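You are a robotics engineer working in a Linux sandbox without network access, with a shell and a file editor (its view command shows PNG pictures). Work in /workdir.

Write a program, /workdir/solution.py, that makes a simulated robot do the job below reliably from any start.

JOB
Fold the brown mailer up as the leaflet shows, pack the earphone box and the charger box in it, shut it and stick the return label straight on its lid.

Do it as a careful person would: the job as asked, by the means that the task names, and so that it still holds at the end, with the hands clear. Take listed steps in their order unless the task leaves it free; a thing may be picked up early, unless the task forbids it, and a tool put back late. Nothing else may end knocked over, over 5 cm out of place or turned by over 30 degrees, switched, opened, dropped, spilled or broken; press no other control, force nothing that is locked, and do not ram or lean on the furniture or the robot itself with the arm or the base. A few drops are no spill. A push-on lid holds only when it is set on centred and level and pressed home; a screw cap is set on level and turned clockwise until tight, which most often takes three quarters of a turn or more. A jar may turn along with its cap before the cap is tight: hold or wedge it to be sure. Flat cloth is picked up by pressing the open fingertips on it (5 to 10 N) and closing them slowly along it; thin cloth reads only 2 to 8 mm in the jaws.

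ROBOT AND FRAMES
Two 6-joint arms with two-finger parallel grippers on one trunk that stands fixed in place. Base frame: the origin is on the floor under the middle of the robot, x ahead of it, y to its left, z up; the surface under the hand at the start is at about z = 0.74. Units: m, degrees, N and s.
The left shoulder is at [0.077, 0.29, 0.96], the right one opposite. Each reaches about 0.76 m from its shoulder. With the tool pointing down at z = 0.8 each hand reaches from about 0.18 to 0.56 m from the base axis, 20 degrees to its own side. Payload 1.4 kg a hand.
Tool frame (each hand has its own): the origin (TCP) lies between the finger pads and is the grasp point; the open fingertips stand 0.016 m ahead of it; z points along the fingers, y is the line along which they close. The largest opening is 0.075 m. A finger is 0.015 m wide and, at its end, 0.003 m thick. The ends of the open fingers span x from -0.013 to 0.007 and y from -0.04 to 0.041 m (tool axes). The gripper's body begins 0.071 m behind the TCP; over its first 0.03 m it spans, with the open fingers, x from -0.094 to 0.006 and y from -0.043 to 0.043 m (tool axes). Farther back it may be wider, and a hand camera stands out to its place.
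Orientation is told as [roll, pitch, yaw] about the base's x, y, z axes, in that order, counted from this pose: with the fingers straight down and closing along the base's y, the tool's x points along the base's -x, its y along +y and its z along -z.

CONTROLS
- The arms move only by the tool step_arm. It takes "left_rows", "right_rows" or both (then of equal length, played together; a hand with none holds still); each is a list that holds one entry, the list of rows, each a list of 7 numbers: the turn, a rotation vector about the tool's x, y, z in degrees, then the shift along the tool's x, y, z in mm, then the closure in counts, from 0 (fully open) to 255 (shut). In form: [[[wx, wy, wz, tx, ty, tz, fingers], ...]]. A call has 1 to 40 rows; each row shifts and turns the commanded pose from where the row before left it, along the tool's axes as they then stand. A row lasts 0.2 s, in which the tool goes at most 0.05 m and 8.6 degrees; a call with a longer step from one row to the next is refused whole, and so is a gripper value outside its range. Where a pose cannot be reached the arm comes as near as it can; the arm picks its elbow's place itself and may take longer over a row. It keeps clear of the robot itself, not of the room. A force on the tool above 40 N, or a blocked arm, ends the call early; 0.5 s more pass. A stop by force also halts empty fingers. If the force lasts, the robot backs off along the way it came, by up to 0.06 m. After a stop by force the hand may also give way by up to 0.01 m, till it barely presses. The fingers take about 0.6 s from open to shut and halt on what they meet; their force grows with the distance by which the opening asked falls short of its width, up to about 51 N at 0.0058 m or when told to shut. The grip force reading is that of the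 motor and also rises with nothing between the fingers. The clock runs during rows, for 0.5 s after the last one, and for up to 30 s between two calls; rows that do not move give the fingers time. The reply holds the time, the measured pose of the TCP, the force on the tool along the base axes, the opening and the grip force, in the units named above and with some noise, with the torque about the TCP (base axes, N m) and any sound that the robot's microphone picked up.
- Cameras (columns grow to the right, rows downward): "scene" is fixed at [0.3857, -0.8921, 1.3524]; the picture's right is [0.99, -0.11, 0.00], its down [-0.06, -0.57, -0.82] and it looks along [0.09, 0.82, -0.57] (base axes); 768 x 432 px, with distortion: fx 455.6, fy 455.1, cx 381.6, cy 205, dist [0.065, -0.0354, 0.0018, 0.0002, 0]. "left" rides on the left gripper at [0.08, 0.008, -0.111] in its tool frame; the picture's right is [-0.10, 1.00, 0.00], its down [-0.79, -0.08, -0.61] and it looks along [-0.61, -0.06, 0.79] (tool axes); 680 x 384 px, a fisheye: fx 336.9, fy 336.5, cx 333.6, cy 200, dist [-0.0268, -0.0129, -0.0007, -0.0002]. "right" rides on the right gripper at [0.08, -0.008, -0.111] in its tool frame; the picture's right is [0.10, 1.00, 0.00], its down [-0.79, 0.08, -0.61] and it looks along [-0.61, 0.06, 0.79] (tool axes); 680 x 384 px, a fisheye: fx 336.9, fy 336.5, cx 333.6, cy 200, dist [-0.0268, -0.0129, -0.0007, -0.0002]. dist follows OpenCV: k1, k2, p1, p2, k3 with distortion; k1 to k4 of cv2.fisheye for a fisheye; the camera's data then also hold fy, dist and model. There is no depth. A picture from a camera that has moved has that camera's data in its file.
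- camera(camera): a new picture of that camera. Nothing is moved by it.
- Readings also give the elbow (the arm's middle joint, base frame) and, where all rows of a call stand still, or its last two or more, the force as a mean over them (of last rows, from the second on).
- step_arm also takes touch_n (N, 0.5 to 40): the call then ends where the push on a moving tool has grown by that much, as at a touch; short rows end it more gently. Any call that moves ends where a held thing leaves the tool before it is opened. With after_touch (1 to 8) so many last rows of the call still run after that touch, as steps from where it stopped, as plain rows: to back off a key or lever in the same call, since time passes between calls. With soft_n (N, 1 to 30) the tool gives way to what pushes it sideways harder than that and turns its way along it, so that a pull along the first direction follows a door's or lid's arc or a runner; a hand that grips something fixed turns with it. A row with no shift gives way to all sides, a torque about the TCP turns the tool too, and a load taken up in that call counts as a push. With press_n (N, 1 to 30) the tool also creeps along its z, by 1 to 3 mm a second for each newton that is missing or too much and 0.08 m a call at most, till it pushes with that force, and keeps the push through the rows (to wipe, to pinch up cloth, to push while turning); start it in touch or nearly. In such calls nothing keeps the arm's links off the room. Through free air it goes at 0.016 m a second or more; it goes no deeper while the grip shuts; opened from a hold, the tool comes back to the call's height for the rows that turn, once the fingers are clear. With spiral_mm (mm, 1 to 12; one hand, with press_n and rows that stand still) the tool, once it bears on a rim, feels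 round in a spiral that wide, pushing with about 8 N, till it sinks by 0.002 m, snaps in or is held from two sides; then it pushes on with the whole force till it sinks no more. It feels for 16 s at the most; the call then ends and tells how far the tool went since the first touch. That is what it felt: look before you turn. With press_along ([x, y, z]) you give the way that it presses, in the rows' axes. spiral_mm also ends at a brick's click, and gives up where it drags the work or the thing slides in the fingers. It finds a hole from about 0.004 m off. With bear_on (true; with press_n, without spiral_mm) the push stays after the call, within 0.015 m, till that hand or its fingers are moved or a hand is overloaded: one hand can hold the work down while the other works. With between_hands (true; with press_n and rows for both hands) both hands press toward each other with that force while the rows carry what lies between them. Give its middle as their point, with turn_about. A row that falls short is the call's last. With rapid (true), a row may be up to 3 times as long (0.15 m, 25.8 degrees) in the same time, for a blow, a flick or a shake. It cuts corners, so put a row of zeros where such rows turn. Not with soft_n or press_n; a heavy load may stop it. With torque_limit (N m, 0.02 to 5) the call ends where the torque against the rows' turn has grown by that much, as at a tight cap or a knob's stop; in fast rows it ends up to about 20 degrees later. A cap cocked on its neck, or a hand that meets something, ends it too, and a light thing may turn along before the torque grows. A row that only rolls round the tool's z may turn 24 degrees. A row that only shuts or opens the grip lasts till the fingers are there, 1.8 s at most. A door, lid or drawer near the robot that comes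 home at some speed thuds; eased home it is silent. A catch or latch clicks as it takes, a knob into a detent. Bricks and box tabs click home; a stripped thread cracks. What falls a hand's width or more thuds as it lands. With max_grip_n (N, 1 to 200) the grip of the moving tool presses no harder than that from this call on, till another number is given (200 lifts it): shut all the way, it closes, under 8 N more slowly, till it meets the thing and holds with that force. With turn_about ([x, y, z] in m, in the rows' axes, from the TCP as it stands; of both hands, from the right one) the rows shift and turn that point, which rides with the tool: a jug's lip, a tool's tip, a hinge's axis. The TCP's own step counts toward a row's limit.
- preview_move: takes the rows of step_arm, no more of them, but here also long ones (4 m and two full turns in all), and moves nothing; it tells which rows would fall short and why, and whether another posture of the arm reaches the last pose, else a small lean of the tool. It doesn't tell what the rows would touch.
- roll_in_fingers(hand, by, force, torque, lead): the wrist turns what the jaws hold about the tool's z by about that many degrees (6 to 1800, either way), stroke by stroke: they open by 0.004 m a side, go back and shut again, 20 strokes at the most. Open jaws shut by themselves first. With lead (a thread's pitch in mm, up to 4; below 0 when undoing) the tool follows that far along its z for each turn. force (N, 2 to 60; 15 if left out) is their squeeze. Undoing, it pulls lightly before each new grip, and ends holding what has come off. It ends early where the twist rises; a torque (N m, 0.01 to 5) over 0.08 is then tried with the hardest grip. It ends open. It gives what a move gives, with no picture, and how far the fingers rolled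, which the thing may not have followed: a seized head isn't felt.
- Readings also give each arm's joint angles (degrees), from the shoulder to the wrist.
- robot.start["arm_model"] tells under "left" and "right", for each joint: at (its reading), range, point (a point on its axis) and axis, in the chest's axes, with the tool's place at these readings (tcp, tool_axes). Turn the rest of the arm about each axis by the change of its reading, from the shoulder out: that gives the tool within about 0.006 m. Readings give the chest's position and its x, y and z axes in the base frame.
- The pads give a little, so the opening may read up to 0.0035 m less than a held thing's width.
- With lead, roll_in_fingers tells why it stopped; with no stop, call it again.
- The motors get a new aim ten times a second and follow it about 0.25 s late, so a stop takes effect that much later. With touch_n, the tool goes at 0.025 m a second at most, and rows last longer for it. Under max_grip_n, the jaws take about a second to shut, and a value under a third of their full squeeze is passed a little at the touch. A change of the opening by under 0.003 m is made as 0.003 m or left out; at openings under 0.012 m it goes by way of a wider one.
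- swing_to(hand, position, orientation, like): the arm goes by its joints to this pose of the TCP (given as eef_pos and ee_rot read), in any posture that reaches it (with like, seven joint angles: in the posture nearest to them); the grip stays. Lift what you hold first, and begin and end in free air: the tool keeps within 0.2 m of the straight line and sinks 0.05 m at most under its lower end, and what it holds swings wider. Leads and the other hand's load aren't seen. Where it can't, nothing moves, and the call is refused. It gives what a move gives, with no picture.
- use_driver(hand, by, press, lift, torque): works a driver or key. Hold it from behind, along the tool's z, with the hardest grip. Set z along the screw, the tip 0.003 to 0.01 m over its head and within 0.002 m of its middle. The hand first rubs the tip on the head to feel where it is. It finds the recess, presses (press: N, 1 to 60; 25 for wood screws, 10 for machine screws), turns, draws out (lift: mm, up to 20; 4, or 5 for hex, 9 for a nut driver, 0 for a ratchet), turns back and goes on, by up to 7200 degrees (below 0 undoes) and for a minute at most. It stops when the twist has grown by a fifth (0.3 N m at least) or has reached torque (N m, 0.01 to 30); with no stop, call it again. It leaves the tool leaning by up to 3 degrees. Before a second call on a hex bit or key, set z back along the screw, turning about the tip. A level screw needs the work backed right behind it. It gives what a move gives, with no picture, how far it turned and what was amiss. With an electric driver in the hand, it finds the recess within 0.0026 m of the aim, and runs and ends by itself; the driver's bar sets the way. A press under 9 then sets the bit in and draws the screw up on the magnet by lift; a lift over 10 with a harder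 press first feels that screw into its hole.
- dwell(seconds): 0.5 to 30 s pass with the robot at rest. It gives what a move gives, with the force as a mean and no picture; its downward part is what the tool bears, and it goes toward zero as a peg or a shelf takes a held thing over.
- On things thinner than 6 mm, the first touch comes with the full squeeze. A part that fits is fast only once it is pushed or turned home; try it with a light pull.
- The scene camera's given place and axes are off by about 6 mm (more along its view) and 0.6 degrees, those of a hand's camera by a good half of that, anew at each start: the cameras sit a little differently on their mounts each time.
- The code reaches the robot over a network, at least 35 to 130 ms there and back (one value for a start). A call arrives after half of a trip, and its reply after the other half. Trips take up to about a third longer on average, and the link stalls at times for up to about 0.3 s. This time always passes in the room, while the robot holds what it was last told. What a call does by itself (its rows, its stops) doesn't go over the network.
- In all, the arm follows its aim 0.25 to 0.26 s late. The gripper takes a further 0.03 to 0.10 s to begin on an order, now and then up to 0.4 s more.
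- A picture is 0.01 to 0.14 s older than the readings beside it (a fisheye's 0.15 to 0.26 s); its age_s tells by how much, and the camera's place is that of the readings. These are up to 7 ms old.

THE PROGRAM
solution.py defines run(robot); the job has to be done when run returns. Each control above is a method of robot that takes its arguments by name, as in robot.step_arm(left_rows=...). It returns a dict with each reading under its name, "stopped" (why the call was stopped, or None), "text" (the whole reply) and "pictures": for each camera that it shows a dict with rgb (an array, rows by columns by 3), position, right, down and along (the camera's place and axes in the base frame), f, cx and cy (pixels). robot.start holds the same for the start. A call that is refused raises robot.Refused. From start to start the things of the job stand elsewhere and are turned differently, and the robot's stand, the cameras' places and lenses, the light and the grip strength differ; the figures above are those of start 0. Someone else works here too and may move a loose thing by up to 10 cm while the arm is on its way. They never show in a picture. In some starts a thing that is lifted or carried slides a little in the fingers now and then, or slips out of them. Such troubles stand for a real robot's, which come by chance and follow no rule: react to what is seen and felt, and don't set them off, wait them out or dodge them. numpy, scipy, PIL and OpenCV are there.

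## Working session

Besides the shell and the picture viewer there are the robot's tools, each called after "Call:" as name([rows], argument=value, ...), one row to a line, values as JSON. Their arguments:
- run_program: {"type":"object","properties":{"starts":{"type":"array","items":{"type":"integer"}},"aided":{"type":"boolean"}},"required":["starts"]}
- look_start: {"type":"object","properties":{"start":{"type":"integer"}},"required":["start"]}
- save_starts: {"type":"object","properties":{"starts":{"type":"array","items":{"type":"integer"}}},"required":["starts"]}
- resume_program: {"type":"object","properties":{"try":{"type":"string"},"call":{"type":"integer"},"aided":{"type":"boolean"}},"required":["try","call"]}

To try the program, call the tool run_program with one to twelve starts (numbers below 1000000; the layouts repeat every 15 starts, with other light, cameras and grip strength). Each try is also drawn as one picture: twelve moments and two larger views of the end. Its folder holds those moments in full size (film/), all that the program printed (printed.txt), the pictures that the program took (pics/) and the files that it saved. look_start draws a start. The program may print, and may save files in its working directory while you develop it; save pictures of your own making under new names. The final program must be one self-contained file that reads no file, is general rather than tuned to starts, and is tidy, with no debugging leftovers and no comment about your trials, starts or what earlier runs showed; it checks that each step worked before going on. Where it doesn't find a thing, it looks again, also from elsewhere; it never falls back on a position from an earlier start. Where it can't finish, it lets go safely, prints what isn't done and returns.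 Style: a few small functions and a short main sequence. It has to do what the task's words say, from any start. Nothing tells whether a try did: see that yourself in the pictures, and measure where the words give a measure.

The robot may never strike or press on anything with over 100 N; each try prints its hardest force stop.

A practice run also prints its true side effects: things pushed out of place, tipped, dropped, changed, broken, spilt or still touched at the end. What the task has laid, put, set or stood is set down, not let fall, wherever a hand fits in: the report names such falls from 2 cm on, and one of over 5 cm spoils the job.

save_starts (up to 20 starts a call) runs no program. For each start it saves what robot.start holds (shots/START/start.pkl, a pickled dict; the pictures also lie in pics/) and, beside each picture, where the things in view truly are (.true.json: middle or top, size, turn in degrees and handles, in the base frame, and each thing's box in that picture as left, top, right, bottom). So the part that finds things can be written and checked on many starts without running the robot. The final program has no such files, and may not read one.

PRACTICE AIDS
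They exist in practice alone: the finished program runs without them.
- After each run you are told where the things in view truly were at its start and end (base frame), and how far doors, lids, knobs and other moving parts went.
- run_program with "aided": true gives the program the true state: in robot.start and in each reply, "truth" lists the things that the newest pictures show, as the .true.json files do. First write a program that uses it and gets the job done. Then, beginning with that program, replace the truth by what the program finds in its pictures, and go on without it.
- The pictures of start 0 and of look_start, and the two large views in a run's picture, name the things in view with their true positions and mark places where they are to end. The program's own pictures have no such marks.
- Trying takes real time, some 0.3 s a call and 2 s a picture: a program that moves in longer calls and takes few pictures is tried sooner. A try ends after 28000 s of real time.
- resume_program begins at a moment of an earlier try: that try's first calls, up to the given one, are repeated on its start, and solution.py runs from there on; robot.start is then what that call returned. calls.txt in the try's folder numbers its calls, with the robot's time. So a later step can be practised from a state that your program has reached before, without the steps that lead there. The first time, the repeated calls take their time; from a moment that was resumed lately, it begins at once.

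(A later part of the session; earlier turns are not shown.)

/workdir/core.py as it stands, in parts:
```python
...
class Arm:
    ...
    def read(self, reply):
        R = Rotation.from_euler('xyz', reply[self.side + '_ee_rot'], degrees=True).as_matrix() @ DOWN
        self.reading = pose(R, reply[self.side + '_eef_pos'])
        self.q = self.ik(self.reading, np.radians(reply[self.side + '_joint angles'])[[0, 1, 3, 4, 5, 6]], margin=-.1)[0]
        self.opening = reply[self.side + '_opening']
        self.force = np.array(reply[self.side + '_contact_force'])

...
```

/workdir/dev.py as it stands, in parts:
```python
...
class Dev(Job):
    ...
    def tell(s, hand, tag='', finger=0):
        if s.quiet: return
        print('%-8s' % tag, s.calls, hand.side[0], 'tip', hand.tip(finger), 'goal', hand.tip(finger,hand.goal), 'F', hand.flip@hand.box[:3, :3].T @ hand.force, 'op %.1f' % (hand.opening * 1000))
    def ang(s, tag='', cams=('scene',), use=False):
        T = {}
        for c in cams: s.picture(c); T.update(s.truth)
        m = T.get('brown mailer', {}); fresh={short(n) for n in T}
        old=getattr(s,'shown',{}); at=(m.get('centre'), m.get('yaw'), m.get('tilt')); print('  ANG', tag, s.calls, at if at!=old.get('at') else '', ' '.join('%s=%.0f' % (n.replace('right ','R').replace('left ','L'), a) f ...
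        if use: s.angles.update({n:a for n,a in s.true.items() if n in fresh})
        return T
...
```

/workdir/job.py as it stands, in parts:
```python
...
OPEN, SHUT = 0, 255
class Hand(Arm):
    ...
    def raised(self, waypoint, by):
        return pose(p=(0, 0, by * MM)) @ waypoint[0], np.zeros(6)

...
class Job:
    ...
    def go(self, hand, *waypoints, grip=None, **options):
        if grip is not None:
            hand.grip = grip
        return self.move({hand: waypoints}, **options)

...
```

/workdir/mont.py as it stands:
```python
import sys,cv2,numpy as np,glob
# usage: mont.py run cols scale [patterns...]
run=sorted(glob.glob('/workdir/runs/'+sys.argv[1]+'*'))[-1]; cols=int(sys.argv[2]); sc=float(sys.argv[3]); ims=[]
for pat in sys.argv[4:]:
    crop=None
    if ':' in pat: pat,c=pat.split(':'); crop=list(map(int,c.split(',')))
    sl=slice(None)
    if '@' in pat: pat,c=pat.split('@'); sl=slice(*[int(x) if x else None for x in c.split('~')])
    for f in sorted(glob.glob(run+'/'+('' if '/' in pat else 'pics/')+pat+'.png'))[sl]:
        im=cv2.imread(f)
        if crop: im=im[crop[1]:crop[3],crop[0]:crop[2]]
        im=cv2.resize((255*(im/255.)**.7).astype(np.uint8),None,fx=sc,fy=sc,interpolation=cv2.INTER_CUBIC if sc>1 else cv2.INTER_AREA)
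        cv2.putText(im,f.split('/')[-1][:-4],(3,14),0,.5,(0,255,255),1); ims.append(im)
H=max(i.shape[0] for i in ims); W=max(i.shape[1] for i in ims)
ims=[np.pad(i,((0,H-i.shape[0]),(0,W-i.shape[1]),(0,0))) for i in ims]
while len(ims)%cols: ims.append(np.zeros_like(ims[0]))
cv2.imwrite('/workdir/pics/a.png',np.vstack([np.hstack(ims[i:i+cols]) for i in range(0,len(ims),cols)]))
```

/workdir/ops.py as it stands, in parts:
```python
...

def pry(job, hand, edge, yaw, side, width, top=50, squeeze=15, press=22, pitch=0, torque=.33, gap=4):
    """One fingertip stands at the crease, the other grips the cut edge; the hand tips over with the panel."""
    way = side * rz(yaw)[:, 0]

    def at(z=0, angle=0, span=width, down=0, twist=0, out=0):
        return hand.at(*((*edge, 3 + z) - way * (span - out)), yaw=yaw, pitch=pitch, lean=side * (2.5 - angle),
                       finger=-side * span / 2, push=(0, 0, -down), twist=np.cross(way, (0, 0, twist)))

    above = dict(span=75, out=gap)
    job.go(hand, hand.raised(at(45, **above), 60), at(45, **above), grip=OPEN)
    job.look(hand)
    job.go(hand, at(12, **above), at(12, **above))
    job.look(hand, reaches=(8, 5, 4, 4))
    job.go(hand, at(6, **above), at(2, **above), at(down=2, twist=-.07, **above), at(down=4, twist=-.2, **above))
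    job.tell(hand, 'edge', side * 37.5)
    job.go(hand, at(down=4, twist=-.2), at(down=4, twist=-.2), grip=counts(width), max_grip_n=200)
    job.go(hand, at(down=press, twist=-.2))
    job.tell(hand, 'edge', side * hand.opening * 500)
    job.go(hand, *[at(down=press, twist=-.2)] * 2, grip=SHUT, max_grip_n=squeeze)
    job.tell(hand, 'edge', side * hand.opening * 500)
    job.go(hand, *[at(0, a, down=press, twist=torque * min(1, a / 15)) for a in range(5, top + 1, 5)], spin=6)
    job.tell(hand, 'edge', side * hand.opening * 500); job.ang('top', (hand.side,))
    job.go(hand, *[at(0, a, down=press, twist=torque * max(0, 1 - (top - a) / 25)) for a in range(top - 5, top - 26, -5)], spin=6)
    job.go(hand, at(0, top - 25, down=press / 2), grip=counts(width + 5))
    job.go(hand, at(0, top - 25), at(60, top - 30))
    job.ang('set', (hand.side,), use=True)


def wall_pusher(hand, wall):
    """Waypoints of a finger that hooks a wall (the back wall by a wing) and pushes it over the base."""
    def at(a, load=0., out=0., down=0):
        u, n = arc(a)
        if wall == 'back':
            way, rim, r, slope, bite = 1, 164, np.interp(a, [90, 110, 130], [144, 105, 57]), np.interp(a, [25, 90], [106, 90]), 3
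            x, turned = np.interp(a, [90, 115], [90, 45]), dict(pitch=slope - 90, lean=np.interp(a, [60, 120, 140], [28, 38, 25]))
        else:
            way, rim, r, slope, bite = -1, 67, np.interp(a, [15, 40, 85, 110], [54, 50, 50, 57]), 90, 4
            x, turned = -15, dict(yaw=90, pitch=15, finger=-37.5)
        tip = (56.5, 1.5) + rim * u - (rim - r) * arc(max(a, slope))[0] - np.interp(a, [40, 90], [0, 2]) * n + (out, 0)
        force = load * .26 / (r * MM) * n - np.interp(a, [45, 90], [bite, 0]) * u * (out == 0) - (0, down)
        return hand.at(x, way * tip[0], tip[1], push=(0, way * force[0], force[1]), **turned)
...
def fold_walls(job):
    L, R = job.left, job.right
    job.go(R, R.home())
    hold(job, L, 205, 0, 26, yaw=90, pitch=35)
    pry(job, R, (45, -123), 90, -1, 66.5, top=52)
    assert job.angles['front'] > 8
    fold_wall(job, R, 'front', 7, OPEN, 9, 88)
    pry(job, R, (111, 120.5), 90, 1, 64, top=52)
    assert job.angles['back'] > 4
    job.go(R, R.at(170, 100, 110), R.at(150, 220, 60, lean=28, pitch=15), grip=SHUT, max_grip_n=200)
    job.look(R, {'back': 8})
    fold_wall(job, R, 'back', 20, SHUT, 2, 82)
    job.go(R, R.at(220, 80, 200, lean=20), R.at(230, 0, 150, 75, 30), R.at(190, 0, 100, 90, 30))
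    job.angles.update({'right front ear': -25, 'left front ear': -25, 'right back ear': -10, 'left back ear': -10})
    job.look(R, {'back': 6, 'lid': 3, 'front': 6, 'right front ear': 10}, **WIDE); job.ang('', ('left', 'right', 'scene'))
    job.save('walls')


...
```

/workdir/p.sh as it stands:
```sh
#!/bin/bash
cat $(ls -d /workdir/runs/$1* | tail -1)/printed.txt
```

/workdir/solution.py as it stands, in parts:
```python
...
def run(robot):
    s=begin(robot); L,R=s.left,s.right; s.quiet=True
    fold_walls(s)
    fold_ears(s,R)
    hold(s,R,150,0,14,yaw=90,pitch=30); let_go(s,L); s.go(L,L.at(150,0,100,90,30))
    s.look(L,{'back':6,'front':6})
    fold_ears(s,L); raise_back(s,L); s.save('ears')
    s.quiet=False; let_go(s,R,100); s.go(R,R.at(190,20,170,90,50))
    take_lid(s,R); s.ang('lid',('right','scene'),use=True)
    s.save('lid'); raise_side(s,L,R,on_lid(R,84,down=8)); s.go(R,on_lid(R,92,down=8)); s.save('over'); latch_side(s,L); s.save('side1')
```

Call:
resume_program(try="051_start8", call=89, aided=true)

```text
start 8: the program crashed; ended at 174 s after 57 calls; force stops 0; side effects: return box left inner is still touched; picture: runs/052_start8/film.png
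truly, at the start (base frame, m): brown mailer middle [0.346, -0.119, 0.741], turned -91.0 degrees; earphone box middle [0.285, 0.273, 0.749], turned 2.0 degrees; brown mailer inside top [0.35, -0.119, 0.743], turned -91.0 degrees; charger box middle [0.406, 0.283, 0.75], turned -30.0 degrees; return label middle [0.547, 0.166, 0.815], turned -59.0 degrees; brown mailer left inner wall middle [0.348, 0.081, 0.741], turned to 0.0 degrees (shut 90.0, open 0.0); brown mailer front wall middle [0.256, -0.118, 0.741], turned to 0.0 degrees (shut 90.0, open 0.0); brown mailer left wall top middle [0.348, 0.045, 0.741], turned to 0.0 degrees (shut 90.0, open 0.0); brown mailer left front ear middle [0.259, -0.003, 0.741], turned to -0.0 degrees (shut 90.0, open 0.0); brown mailer left outer wall middle [0.347, 0.008, 0.741], turned to -0.0 degrees (shut 90.0, open 0.0); brown mailer right front ear middle [0.257, -0.233, 0.741], turned to -0.0 degrees (shut 90.0, open 0.0); label feeder middle [0.582, 0.187, 0.777], turned -59.0 degrees; brown mailer right outer wall middle [0.345, -0.246, 0.741], turned to -0.0 degrees (shut 90.0, open 0.0); brown mailer back wall middle [0.436, -0.12, 0.741], turned to -0.0 degrees (shut 90.0, open 0.0); brown mailer left back ear middle [0.436, -0.005, 0.741], turned to 0.0 degrees (shut 90.0, open 0.0); brown mailer right wall top middle [0.345, -0.283, 0.741], turned to 0.0 degrees (shut 90.0, open 0.0)
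truly, at the end (base frame, m): brown mailer middle [0.365, -0.195, 0.742], turned -90.0 degrees; earphone box middle [0.285, 0.273, 0.749], turned 2.0 degrees; brown mailer inside top [0.369, -0.195, 0.743], turned -90.0 degrees; return label middle [0.547, 0.166, 0.815], turned -59.0 degrees; brown mailer left inner wall middle [0.363, 0.005, 0.741], turned to 0.5 degrees (shut 90.0, open 0.0); brown mailer left wall top middle [0.363, -0.031, 0.741], turned to -0.3 degrees (shut 90.0, open 0.0); brown mailer right back ear middle [0.454, -0.309, 0.743], turned to 0.0 degrees (shut 90.0, open 0.0); brown mailer left outer wall middle [0.364, -0.068, 0.742], turned to -0.3 degrees (shut 90.0, open 0.0); brown mailer right outer wall middle [0.366, -0.322, 0.742], turned to 0.1 degrees (shut 90.0, open 0.0); brown mailer right lid wing middle [0.544, -0.3, 0.747], turned to 0.1 degrees (shut 90.0, open 0.0); brown mailer left front ear middle [0.287, -0.086, 0.771], turned to -37.8 degrees (shut 90.0, open 0.0); brown mailer right wall top middle [0.366, -0.359, 0.742], turned to 0.3 degrees (shut 90.0, open 0.0); brown mailer left back ear middle [0.452, -0.079, 0.744], turned to 0.0 degrees (shut 90.0, open 0.0); brown mailer back wall middle [0.455, -0.194, 0.743], turned to 3.2 degrees (shut 90.0, open 0.0); brown mailer right inner wall middle [0.366, -0.395, 0.742], turned to -0.1 degrees (shut 90.0, open 0.0); brown mailer lid middle [0.543, -0.193, 0.747], turned to -1.4 degrees (shut 90.0, open 0.0)
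truly, parts that move: brown mailer left inner wall turns from 90 (shut) to 0 (open) degrees: 0 at the start, 0 to 0.7 on the way, 0.5 at the end; brown mailer front wall turns from 90 (shut) to 0 (open) degrees: 0 at the start, 0 to 162.8 on the way, 78.3 at the end; brown mailer left wall top turns from 90 (shut) to 0 (open) degrees: 0 at the start, -0.5 to 0.4 on the way, -0.3 at the end; brown mailer left front ear turns from 90 (shut) to 0 (open) degrees: -0 at the start, -75.9 to -0 on the way, -37.8 at the end; brown mailer left outer wall turns from 90 (shut) to 0 (open) degrees: -0 at the start, -1.1 to -0 on the way, -0.3 at the end; brown mailer right front ear turns from 90 (shut) to 0 (open) degrees: -0 at the start, -75.9 to -0 on the way, -37.2 at the end; brown mailer right outer wall turns from 90 (shut) to 0 (open) degrees: -0 at the start, -0.3 to 0.5 on the way, 0.1 at the end; brown mailer back wall turns from 90 (shut) to 0 (open) degrees: -0 at the start, -0.3 to 3.2 on the way, 3.2 at the end
resume /workdir/state/96.7_0.3560_-0.3187.pkl [96.7  0.4 -0.3]
look 93 left True 313 0.85 moved [-0.8 -0.2 -0.1] box [ 368.6 -191.2] -90.2 
look 97 right True 138 0.59 moved [ 3.3 -1.2 -0.5] box [ 368.5 -190.7] -90.3 
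look 100 right True 120 0.55 moved [ 1.7 -0.6 -0.5] box [ 368.6 -190. ] -90.3 
  ANG top 106  front=50
  ANG set 110 ([0.359, -0.194, 0.742], -91.0, 0) front=18
sunk 13 0.0 [-3.1 -0.5 12.9]
  ANG  113 ([0.365, -0.195, 0.741], -89.0, 0) front=141 Lfront ear=-7 Rfront ear=-7
sunk 16 1.1491356900553442 [-3.9 -1.7 16.2]
  ANG  115  front=144 Lfront ear=-14 Rfront ear=-14
sunk 19 2.018293578780658 [-3.3 -1.  18.3]
  ANG  117  front=146 Lfront ear=-20 Rfront ear=-20
sunk 22 2.8849062964577104 [-3.  -2.  21.3]
  ANG  119  front=148 Lfront ear=-26 Rfront ear=-26
sunk 25 3.372332255425116 [-3.  -1.6 24.1]
  ANG  121  front=150 Lfront ear=-32 Rfront ear=-32
sunk 28 4.437787282981997 [-2.4 -1.4 25.5]
  ANG  123  front=153 Lfront ear=-41 Rfront ear=-41
sunk 31 7.08653652654128 [-2.5 -1.3 26.9]
  ANG  125  front=157 Lfront ear=-55 Rfront ear=-55
  ANG  129  front=163 Lfront ear=-76 Rfront ear=-76
look 133 right True 113 0.33 moved [-5.3 -6.2  1.6] box [ 370.1 -191.1] -89.0 
look 136 right True 113 0.39 moved [ 0.2 -0.2 -0.2] box [ 370.9 -191.9] -88.8 
  ANG top 142 ([0.364, -0.195, 0.742], -90.0, 0) back=3 Lfront ear=-38 Rfront ear=-37
  ANG set 146 ([0.365, -0.195, 0.742], -90.0, 0) 
Traceback (most recent call last):
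  File "solution.py", line 6, in run
    fold_walls(s)
    ~~~~~~~~~~^^^
  File "/workdir/ops.py", line 111, in fold_walls
    assert job.angles['back'] > 4
           ^^^^^^^^^^^^^^^^^^^^^^
AssertionError
```

```bash
cd /workdir; ./p.sh | grep -v "IK SHORT" | head -64
```

```text
resume /workdir/state/96.7_0.3560_-0.3187.pkl [96.7  0.4 -0.3]
look 93 left True 313 0.85 moved [-0.8 -0.2 -0.1] box [ 368.6 -191.2] -90.2 
look 97 right True 138 0.59 moved [ 3.3 -1.2 -0.5] box [ 368.5 -190.7] -90.3 
look 100 right True 120 0.55 moved [ 1.7 -0.6 -0.5] box [ 368.6 -190. ] -90.3 
  ANG top 106  front=50
  ANG set 110 ([0.359, -0.194, 0.742], -91.0, 0) front=18
sunk 13 0.0 [-3.1 -0.5 12.9]
  ANG  113 ([0.365, -0.195, 0.741], -89.0, 0) front=141 Lfront ear=-7 Rfront ear=-7
sunk 16 1.1491356900553442 [-3.9 -1.7 16.2]
  ANG  115  front=144 Lfront ear=-14 Rfront ear=-14
sunk 19 2.018293578780658 [-3.3 -1.  18.3]
  ANG  117  front=146 Lfront ear=-20 Rfront ear=-20
sunk 22 2.8849062964577104 [-3.  -2.  21.3]
  ANG  119  front=148 Lfront ear=-26 Rfront ear=-26
sunk 25 3.372332255425116 [-3.  -1.6 24.1]
  ANG  121  front=150 Lfront ear=-32 Rfront ear=-32
sunk 28 4.437787282981997 [-2.4 -1.4 25.5]
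  ANG  123  front=153 Lfront ear=-41 Rfront ear=-41
sunk 31 7.08653652654128 [-2.5 -1.3 26.9]
  ANG  125  front=157 Lfront ear=-55 Rfront ear=-55
  ANG  129  front=163 Lfront ear=-76 Rfront ear=-76
look 133 right True 113 0.33 moved [-5.3 -6.2  1.6] box [ 370.1 -191.1] -89.0 
look 136 right True 113 0.39 moved [ 0.2 -0.2 -0.2] box [ 370.9 -191.9] -88.8 
  ANG top 142 ([0.364, -0.195, 0.742], -90.0, 0) back=3 Lfront ear=-38 Rfront ear=-37
  ANG set 146 ([0.365, -0.195, 0.742], -90.0, 0) 
Traceback (most recent call last):
  File "solution.py", line 6, in run
    fold_walls(s)
    ~~~~~~~~~~^^^
  File "/workdir/ops.py", line 111, in fold_walls
    assert job.angles['back'] > 4
           ^^^^^^^^^^^^^^^^^^^^^^
AssertionError
```

```bash
cd /workdir; ls runs/052*/pics | grep png | tr '\n' ' '; python3 mont.py 052 3 0.75 '*right@-5~' '*left@-1~' 'film/*@-6~'
```

```text
113_left.png 118_right.png 121_right.png 129_right.png 133_right.png 137_left.png 139_left.png 142_left.png 144_left.png 146_left.png 148_left.png 150_left.png 152_left.png 153_right.png 154_scene.png 158_right.png 162_right.png 169_right.png 173_right.png 
```

View /workdir/pics/a.png

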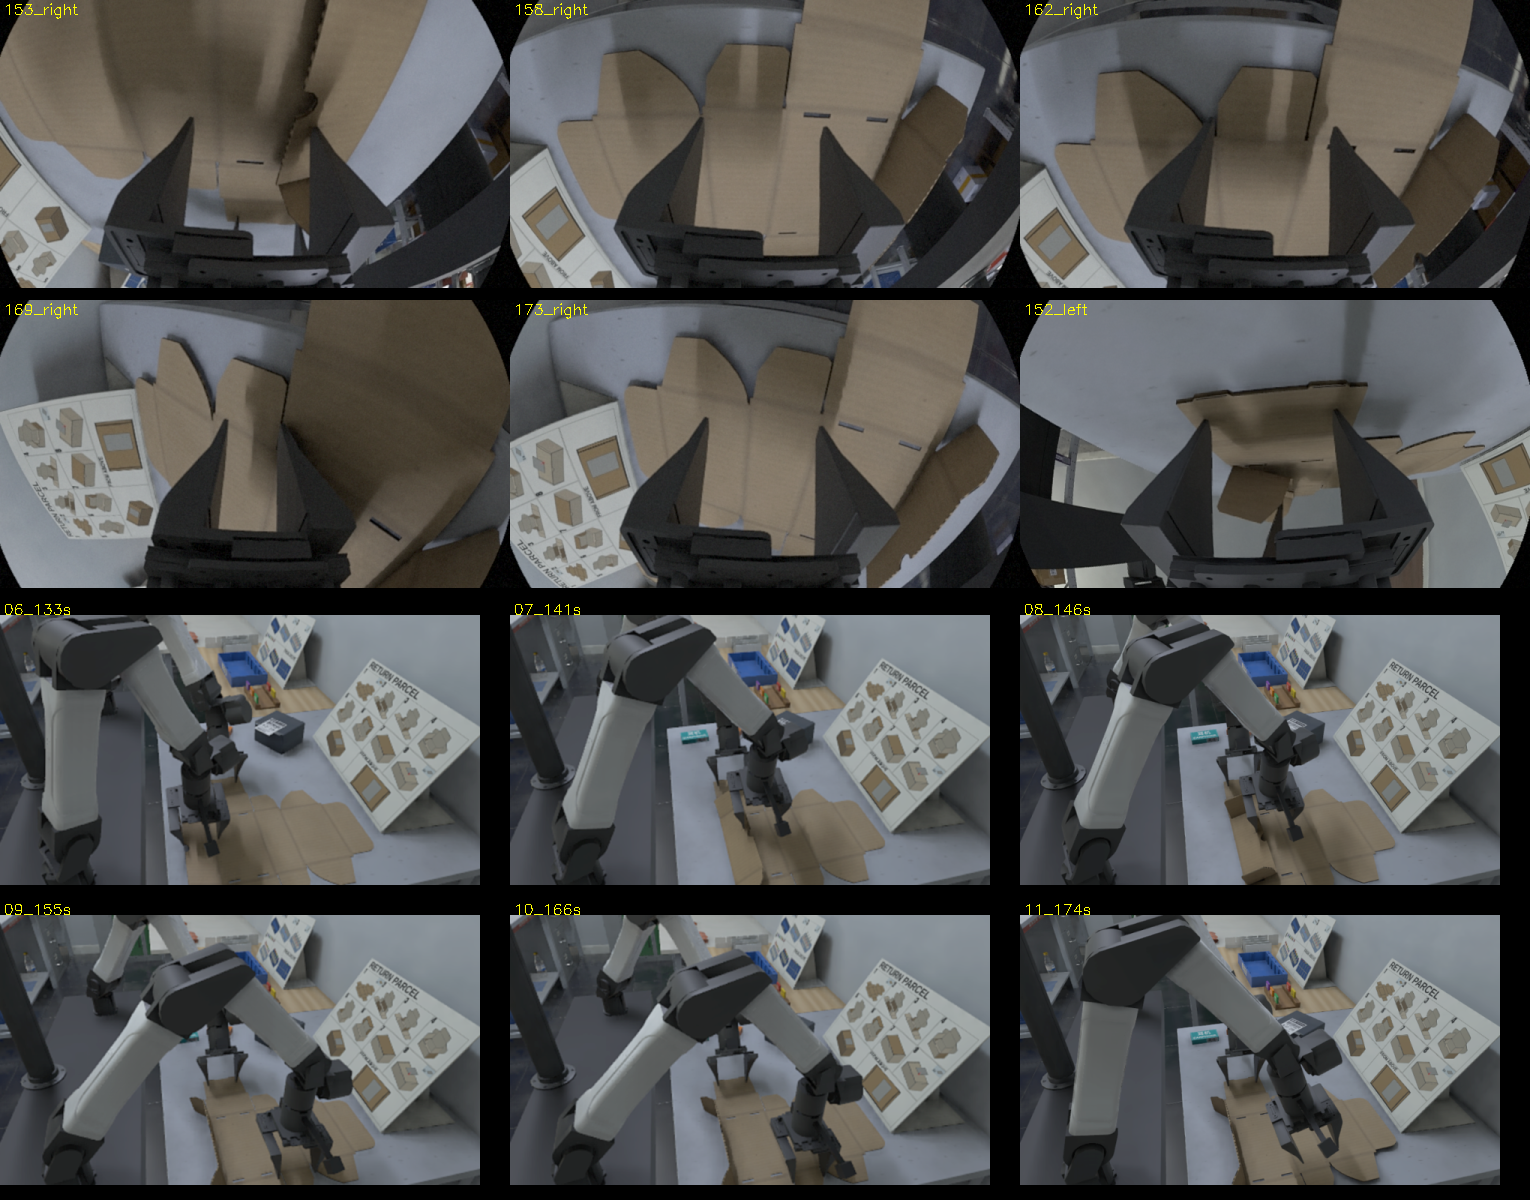

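```bash
cd /workdir; python3 mont.py 052 3 2.2 'film/*@-4~:170,230,400,400' ; sed -n 125,150p runs/052*/calls.txt | cut -c1-150
```

```text
125 145.2 s camera
126 146.2 s step_arm
127 146.2 s camera
128 146.3 s camera
129 146.3 s camera
130 150.8 s step_arm
131 153.2 s step_arm
132 153.9 s step_arm
133 154.0 s camera
134 155.3 s step_arm
135 156.1 s step_arm
136 156.1 s camera
137 157.6 s step_arm
138 158.6 s step_arm
139 160.2 s step_arm
140 165.9 s step_arm
141 169.0 s step_arm
142 169.1 s camera
143 170.8 s step_arm
144 171.9 s step_arm
145 173.5 s step_arm
146 173.6 s camera
```

View /workdir/pics/a.png

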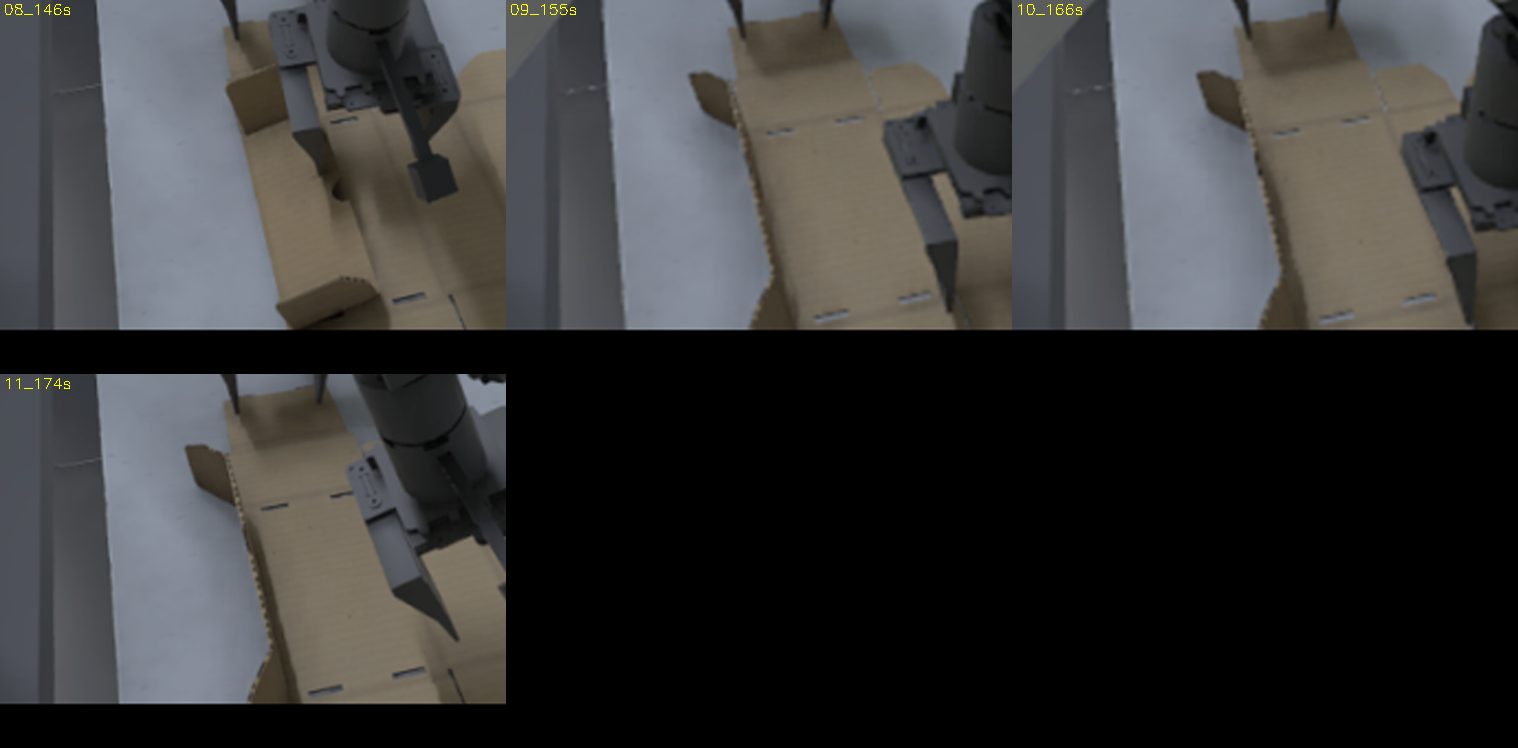

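```bash
cd /workdir
python3 - <<'E'
s=open('ops.py').read()
s=s.replace("def pry(job, hand, edge, yaw, side, width, top=50, squeeze=15, press=22, pitch=0, torque=.33, gap=4):","def pry(job, hand, edge, yaw, side, width, top=50, squeeze=15, press=22, pitch=0, torque=.33, gap=4, dip=3.5):")
s=s.replace("lean=side * (2.5 - angle)","lean=side * (dip - angle)")
s=s.replace("    job.tell(hand, 'edge', side * hand.opening * 500); job.ang('top', (hand.side,))\n","    job.tell(hand, 'edge', side * hand.opening * 500); job.ang('top', (hand.side,))\n    held = hand.opening / MM > width - 9; print('pry', hand.opening)\n")
s=s.replace("    job.ang('set', (hand.side,), use=True)\n","    job.ang('set', (hand.side,), use=True)\n    return held\n")
s=s.replace("    pry(job, R, (45, -123), 90, -1, 66.5, top=52)\n","    any(pry(job, R, (45, -123), 90, -1, 66.5, top=53, dip=d) for d in (3.5, 5, 2))\n")
s=s.replace("    pry(job, R, (111, 120.5), 90, 1, 64, top=52)\n","    job.angles.update({'right front ear': -30, 'left front ear': -30})\n    any(pry(job, R, (111, 120.5), 90, 1, 64, top=53, dip=d) for d in (3.5, 5, 2))\n")
s=s.replace("'right front ear': -25, 'left front ear': -25, 'right back ear'","'right back ear'")
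s=s.replace("OPEN, 9, 88)","OPEN, 6.5, 88)").replace("x, turned = -15, dict(yaw=90","x, turned = -20, dict(yaw=90")
s+='''

def raise_front(job, hand):
    at, first = wall_pusher(hand, 'front'), job.angles['front']
    job.go(hand, hand.raised(at(first, out=15), 50), at(first, out=15), at(first, out=5), speed=25, grip=OPEN, max_grip_n=200)
    job.go(hand, *[at(a, .3, out=.1) for a in np.linspace(first, 95, 4)], at(95, .3, out=.1), speed=20)
    job.go(hand, at(88, out=.1), at(85, out=10), hand.raised(at(85, out=10), 70))
    job.ang('', (hand.side, 'scene'), use=True)
'''
open('ops.py','w').write(s)
E
sed -i "s/raise_back(s,L); s.save('ears')/s.save('ears')/; s/s.quiet=False; let_go(s,R,100); s.go(R,R.at(190,20,170,90,50))/s.go(L,L.home()); let_go(s,R,100); take_front(s,R); s.go(R,on_front(R,s.angles['front'],down=4),on_front(R,93,down=6),on_front(R,93,down=6),on_front(R,90)); s.go(R,on_front(R,90),on_front(R,90),on_front(R,90,up=80),R.at(190,20,170,90,50),grip=counts(44)); s.ang('free',('right','scene'),use=True); s.save('front')/" solution.py; cat solution.py
```

```text
import sys; sys.path.insert(0,'/workdir')
from dev import *
from ops import *
def run(robot):
    s=begin(robot); L,R=s.left,s.right; s.quiet=True
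    fold_walls(s)
    fold_ears(s,R)
    hold(s,R,150,0,14,yaw=90,pitch=30); let_go(s,L); s.go(L,L.at(150,0,100,90,30))
    s.look(L,{'back':6,'front':6})
    fold_ears(s,L); s.save('ears')
    s.go(L,L.home()); let_go(s,R,100); take_front(s,R); s.go(R,on_front(R,s.angles['front'],down=4),on_front(R,93,down=6),on_front(R,93,down=6),on_front(R,90)); s.go(R,on_front(R,90),on_front(R,90),on_front(R,90,up=80),R.at(190,20,170,90,50),grip=counts(44)); s.ang('free',('right','scene'),use=True); s.save('front')
    take_lid(s,R); s.ang('lid',('right','scene'),use=True)
    s.save('lid'); raise_side(s,L,R,on_lid(R,84,down=8)); s.go(R,on_lid(R,92,down=8)); s.save('over'); latch_side(s,L); s.save('side1')
```

Call:
resume_program(try="051_start8", call=89, aided=true)

```text
start 8: the program crashed; ended at 168 s after 51 calls; force stops 0; side effects: return box left inner is still touched; picture: runs/053_start8/film.png
truly, at the start (base frame, m): brown mailer middle [0.346, -0.119, 0.741], turned -91.0 degrees; earphone box middle [0.285, 0.273, 0.749], turned 2.0 degrees; brown mailer inside top [0.35, -0.119, 0.743], turned -91.0 degrees; charger box middle [0.406, 0.283, 0.75], turned -30.0 degrees; return label middle [0.547, 0.166, 0.815], turned -59.0 degrees; brown mailer left inner wall middle [0.348, 0.081, 0.741], turned to 0.0 degrees (shut 90.0, open 0.0); brown mailer front wall middle [0.256, -0.118, 0.741], turned to 0.0 degrees (shut 90.0, open 0.0); brown mailer left wall top middle [0.348, 0.045, 0.741], turned to 0.0 degrees (shut 90.0, open 0.0); brown mailer left front ear middle [0.259, -0.003, 0.741], turned to -0.0 degrees (shut 90.0, open 0.0); brown mailer left outer wall middle [0.347, 0.008, 0.741], turned to -0.0 degrees (shut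 90.0, open 0.0); brown mailer right front ear middle [0.257, -0.233, 0.741], turned to -0.0 degrees (shut 90.0, open 0.0); label feeder middle [0.582, 0.187, 0.777], turned -59.0 degrees; brown mailer right outer wall middle [0.345, -0.246, 0.741], turned to -0.0 degrees (shut 90.0, open 0.0); brown mailer back wall middle [0.436, -0.12, 0.741], turned to -0.0 degrees (shut 90.0, open 0.0); brown mailer left back ear middle [0.436, -0.005, 0.741], turned to 0.0 degrees (shut 90.0, open 0.0); brown mailer right wall top middle [0.345, -0.283, 0.741], turned to 0.0 degrees (shut 90.0, open 0.0)
truly, at the end (base frame, m): brown mailer middle [0.363, -0.196, 0.741], turned -90.0 degrees; brown mailer inside top [0.367, -0.196, 0.743], turned -90.0 degrees; charger box middle [0.406, 0.283, 0.75], turned -30.0 degrees; return label middle [0.547, 0.166, 0.815], turned -59.0 degrees; brown mailer left inner wall middle [0.363, 0.004, 0.741], turned to 0.3 degrees (shut 90.0, open 0.0); brown mailer right back ear middle [0.452, -0.311, 0.741], turned to 0.0 degrees (shut 90.0, open 0.0); brown mailer left wall top middle [0.363, -0.032, 0.742], turned to -0.4 degrees (shut 90.0, open 0.0); brown mailer right outer wall middle [0.363, -0.323, 0.742], turned to 0.2 degrees (shut 90.0, open 0.0); brown mailer left outer wall middle [0.363, -0.069, 0.742], turned to 0.0 degrees (shut 90.0, open 0.0); brown mailer right wall top middle [0.363, -0.36, 0.742], turned to 0.1 degrees (shut 90.0, open 0.0); brown mailer back wall middle [0.453, -0.196, 0.741], turned to -0.0 degrees (shut 90.0, open 0.0); brown mailer right inner wall middle [0.363, -0.396, 0.742], turned to -0.1 degrees (shut 90.0, open 0.0); brown mailer right lid wing middle [0.542, -0.303, 0.742], turned to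 0.6 degrees (shut 90.0, open 0.0); brown mailer left front ear middle [0.287, -0.085, 0.771], turned to -34.3 degrees (shut 90.0, open 0.0); brown mailer left back ear middle [0.452, -0.081, 0.742], turned to 0.0 degrees (shut 90.0, open 0.0); brown mailer right front ear middle [0.287, -0.307, 0.771], turned to -34.1 degrees (shut 90.0, open 0.0)
truly, parts that move: brown mailer left inner wall turns from 90 (shut) to 0 (open) degrees: 0 at the start, 0 to 0.7 on the way, 0.3 at the end; brown mailer front wall turns from 90 (shut) to 0 (open) degrees: 0 at the start, 0 to 158.3 on the way, 77 at the end; brown mailer left wall top turns from 90 (shut) to 0 (open) degrees: 0 at the start, -0.6 to 0.5 on the way, -0.4 at the end; brown mailer left front ear turns from 90 (shut) to 0 (open) degrees: -0 at the start, -58.4 to -0 on the way, -34.3 at the end; brown mailer left outer wall turns from 90 (shut) to 0 (open) degrees: -0 at the start, -1.2 to -0 on the way, 0 at the end; brown mailer right front ear turns from 90 (shut) to 0 (open) degrees: -0 at the start, -58.4 to 0.2 on the way, -34.1 at the end; brown mailer right outer wall turns from 90 (shut) to 0 (open) degrees: -0 at the start, -0.1 to 0.5 on the way, 0.2 at the end; brown mailer back wall turns from 90 (shut) to 0 (open) degrees: -0 at the start, -0.4 to -0 on the way, -0 at the end
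41], -91.0, 0) front=50
pry 0.0595
  ANG set 110 ([0.358, -0.194, 0.742], -91.0, 0) front=16
sunk 13 0.0 [-4.1 -0.8 12.3]
  ANG  113 ([0.362, -0.195, 0.741], -90.0, 0) front=142 Lfront ear=-9 Rfront ear=-9
sunk 16 1.2837730001221588 [-3.6 -1.4 16.2]
  ANG  115  front=144 Lfront ear=-15 Rfront ear=-15
sunk 19 2.0199125467447745 [-3.6 -0.9 19.4]
  ANG  117  front=147 Lfront ear=-21 Rfront ear=-21
sunk 22 2.706448263447164 [-3.7 -0.8 21.9]
  ANG  119  front=149 Lfront ear=-27 Rfront ear=-27
sunk 25 3.277786189931488 [-3.  -1.4 24. ]
  ANG  121  front=151 Lfront ear=-32 Rfront ear=-32
sunk 28 4.245436219035518 [-2.8 -1.8 26.9]
  ANG  123  front=153 Lfront ear=-41 Rfront ear=-41
sunk 31 6.861064587791652 [-2.  -1.3 26.3]
  ANG  125  front=157 Lfront ear=-55 Rfront ear=-55
  ANG  128  Lfront ear=-58 Rfront ear=-58
look 132 right True 116 0.30 moved [-6.  -3.4  0.8] box [ 369.7 -191.1] -89.6 
look 135 right True 122 0.35 moved [ 0.3 -0.3  0.3] box [ 370.4 -192. ] -89.4 
  NOTE 140 168.2 ['stopped in row 10 (right hand): the arm was blocked (hand on something outside); the commanded pose is now the measured one']
Traceback (most recent call last):
  File "solution.py", line 6, in run
    fold_walls(s)
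    ~~~~~~~~~~^^^
  File "/workdir/ops.py", line 113, in fold_walls
    any(pry(job, R, (111, 120.5), 90, 1, 64, top=53, dip=d) for d in (3.5, 5, 2))
    ~~~^^^^^^^^^^^^^^^^^^^^^^^^^^^^^^^^^^^^^^^^^^^^^^^^^^^^^^^^^^^^^^^^^^^^^^^^^^
  File "/workdir/ops.py", line 113, in <genexpr>
    any(pry(job, R, (111, 120.5), 90, 1, 64, top=53, dip=d) for d in (3.5, 5, 2))
        ~~~^^^^^^^^^^^^^^^^^^^^^^^^^^^^^^^^^^^^^^^^^^^^^^^^
  File "/workdir/ops.py", line 36, in pry
    job.go(hand, *[at(0, a, down=press, twist=torque * min(1, a / 15)) for a in range(5, top + 1, 5)], spin=6)
    ~~~~~~^^^^^^^^^^^^^^^^^^^^^^^^^^^^^^^^^^^^^^^^^^^^^^^^^^^^^^^^^^^^^^^^^^^^^^^^^^^^^^^^^^^^^^^^^^^^^^^^^^^^
  File "/workdir/job.py", line 103, in go
    return self.move({hand: waypoints}, **options)
           ~~~~~~~~~^^^^^^^^^^^^^^^^^^^^^^^^^^^^^^
  File "/workdir/dev.py", line 22, in move
    s.worst=0; ok=Job.move(s,paths,**kw)
                  ~~~~~~~~^^^^^^^^^^^^^^
  File "/workdir/job.py", line 98, in move
    raise Failed('a move was stopped')
core.Failed: a move was stopped
```

```bash
cd /workdir; ./p.sh | grep -v "IK SHORT\|^sunk" | head -60
```

```text
resume /workdir/state/96.7_0.3560_-0.3187.pkl [96.7  0.4 -0.3]
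look 93 left True 304 0.85 moved [-1.1 -0.3 -0. ] box [ 368.6 -191.2] -90.2 
look 97 right True 142 0.58 moved [ 2.7 -0.2 -0.4] box [ 368.6 -190.7] -90.2 
look 100 right True 119 0.54 moved [ 1.9 -0.6 -0.7] box [ 368.7 -190. ] -90.4 
  ANG top 106 ([0.358, -0.194, 0.741], -91.0, 0) front=50
pry 0.0595
  ANG set 110 ([0.358, -0.194, 0.742], -91.0, 0) front=16
  ANG  113 ([0.362, -0.195, 0.741], -90.0, 0) front=142 Lfront ear=-9 Rfront ear=-9
  ANG  115  front=144 Lfront ear=-15 Rfront ear=-15
  ANG  117  front=147 Lfront ear=-21 Rfront ear=-21
  ANG  119  front=149 Lfront ear=-27 Rfront ear=-27
  ANG  121  front=151 Lfront ear=-32 Rfront ear=-32
  ANG  123  front=153 Lfront ear=-41 Rfront ear=-41
  ANG  125  front=157 Lfront ear=-55 Rfront ear=-55
  ANG  128  Lfront ear=-58 Rfront ear=-58
look 132 right True 116 0.30 moved [-6.  -3.4  0.8] box [ 369.7 -191.1] -89.6 
look 135 right True 122 0.35 moved [ 0.3 -0.3  0.3] box [ 370.4 -192. ] -89.4 
  NOTE 140 168.2 ['stopped in row 10 (right hand): the arm was blocked (hand on something outside); the commanded pose is now the measured one']
Traceback (most recent call last):
  File "solution.py", line 6, in run
    fold_walls(s)
    ~~~~~~~~~~^^^
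  File "/workdir/ops.py", line 113, in fold_walls
    any(pry(job, R, (111, 120.5), 90, 1, 64, top=53, dip=d) for d in (3.5, 5, 2))
    ~~~^^^^^^^^^^^^^^^^^^^^^^^^^^^^^^^^^^^^^^^^^^^^^^^^^^^^^^^^^^^^^^^^^^^^^^^^^^
  File "/workdir/ops.py", line 113, in <genexpr>
    any(pry(job, R, (111, 120.5), 90, 1, 64, top=53, dip=d) for d in (3.5, 5, 2))
        ~~~^^^^^^^^^^^^^^^^^^^^^^^^^^^^^^^^^^^^^^^^^^^^^^^^
  File "/workdir/ops.py", line 36, in pry
    job.go(hand, *[at(0, a, down=press, twist=torque * min(1, a / 15)) for a in range(5, top + 1, 5)], spin=6)
    ~~~~~~^^^^^^^^^^^^^^^^^^^^^^^^^^^^^^^^^^^^^^^^^^^^^^^^^^^^^^^^^^^^^^^^^^^^^^^^^^^^^^^^^^^^^^^^^^^^^^^^^^^^
  File "/workdir/job.py", line 103, in go
    return self.move({hand: waypoints}, **options)
           ~~~~~~~~~^^^^^^^^^^^^^^^^^^^^^^^^^^^^^^
  File "/workdir/dev.py", line 22, in move
    s.worst=0; ok=Job.move(s,paths,**kw)
                  ~~~~~~~~^^^^^^^^^^^^^^
  File "/workdir/job.py", line 98, in move
    raise Failed('a move was stopped')
core.Failed: a move was stopped
```

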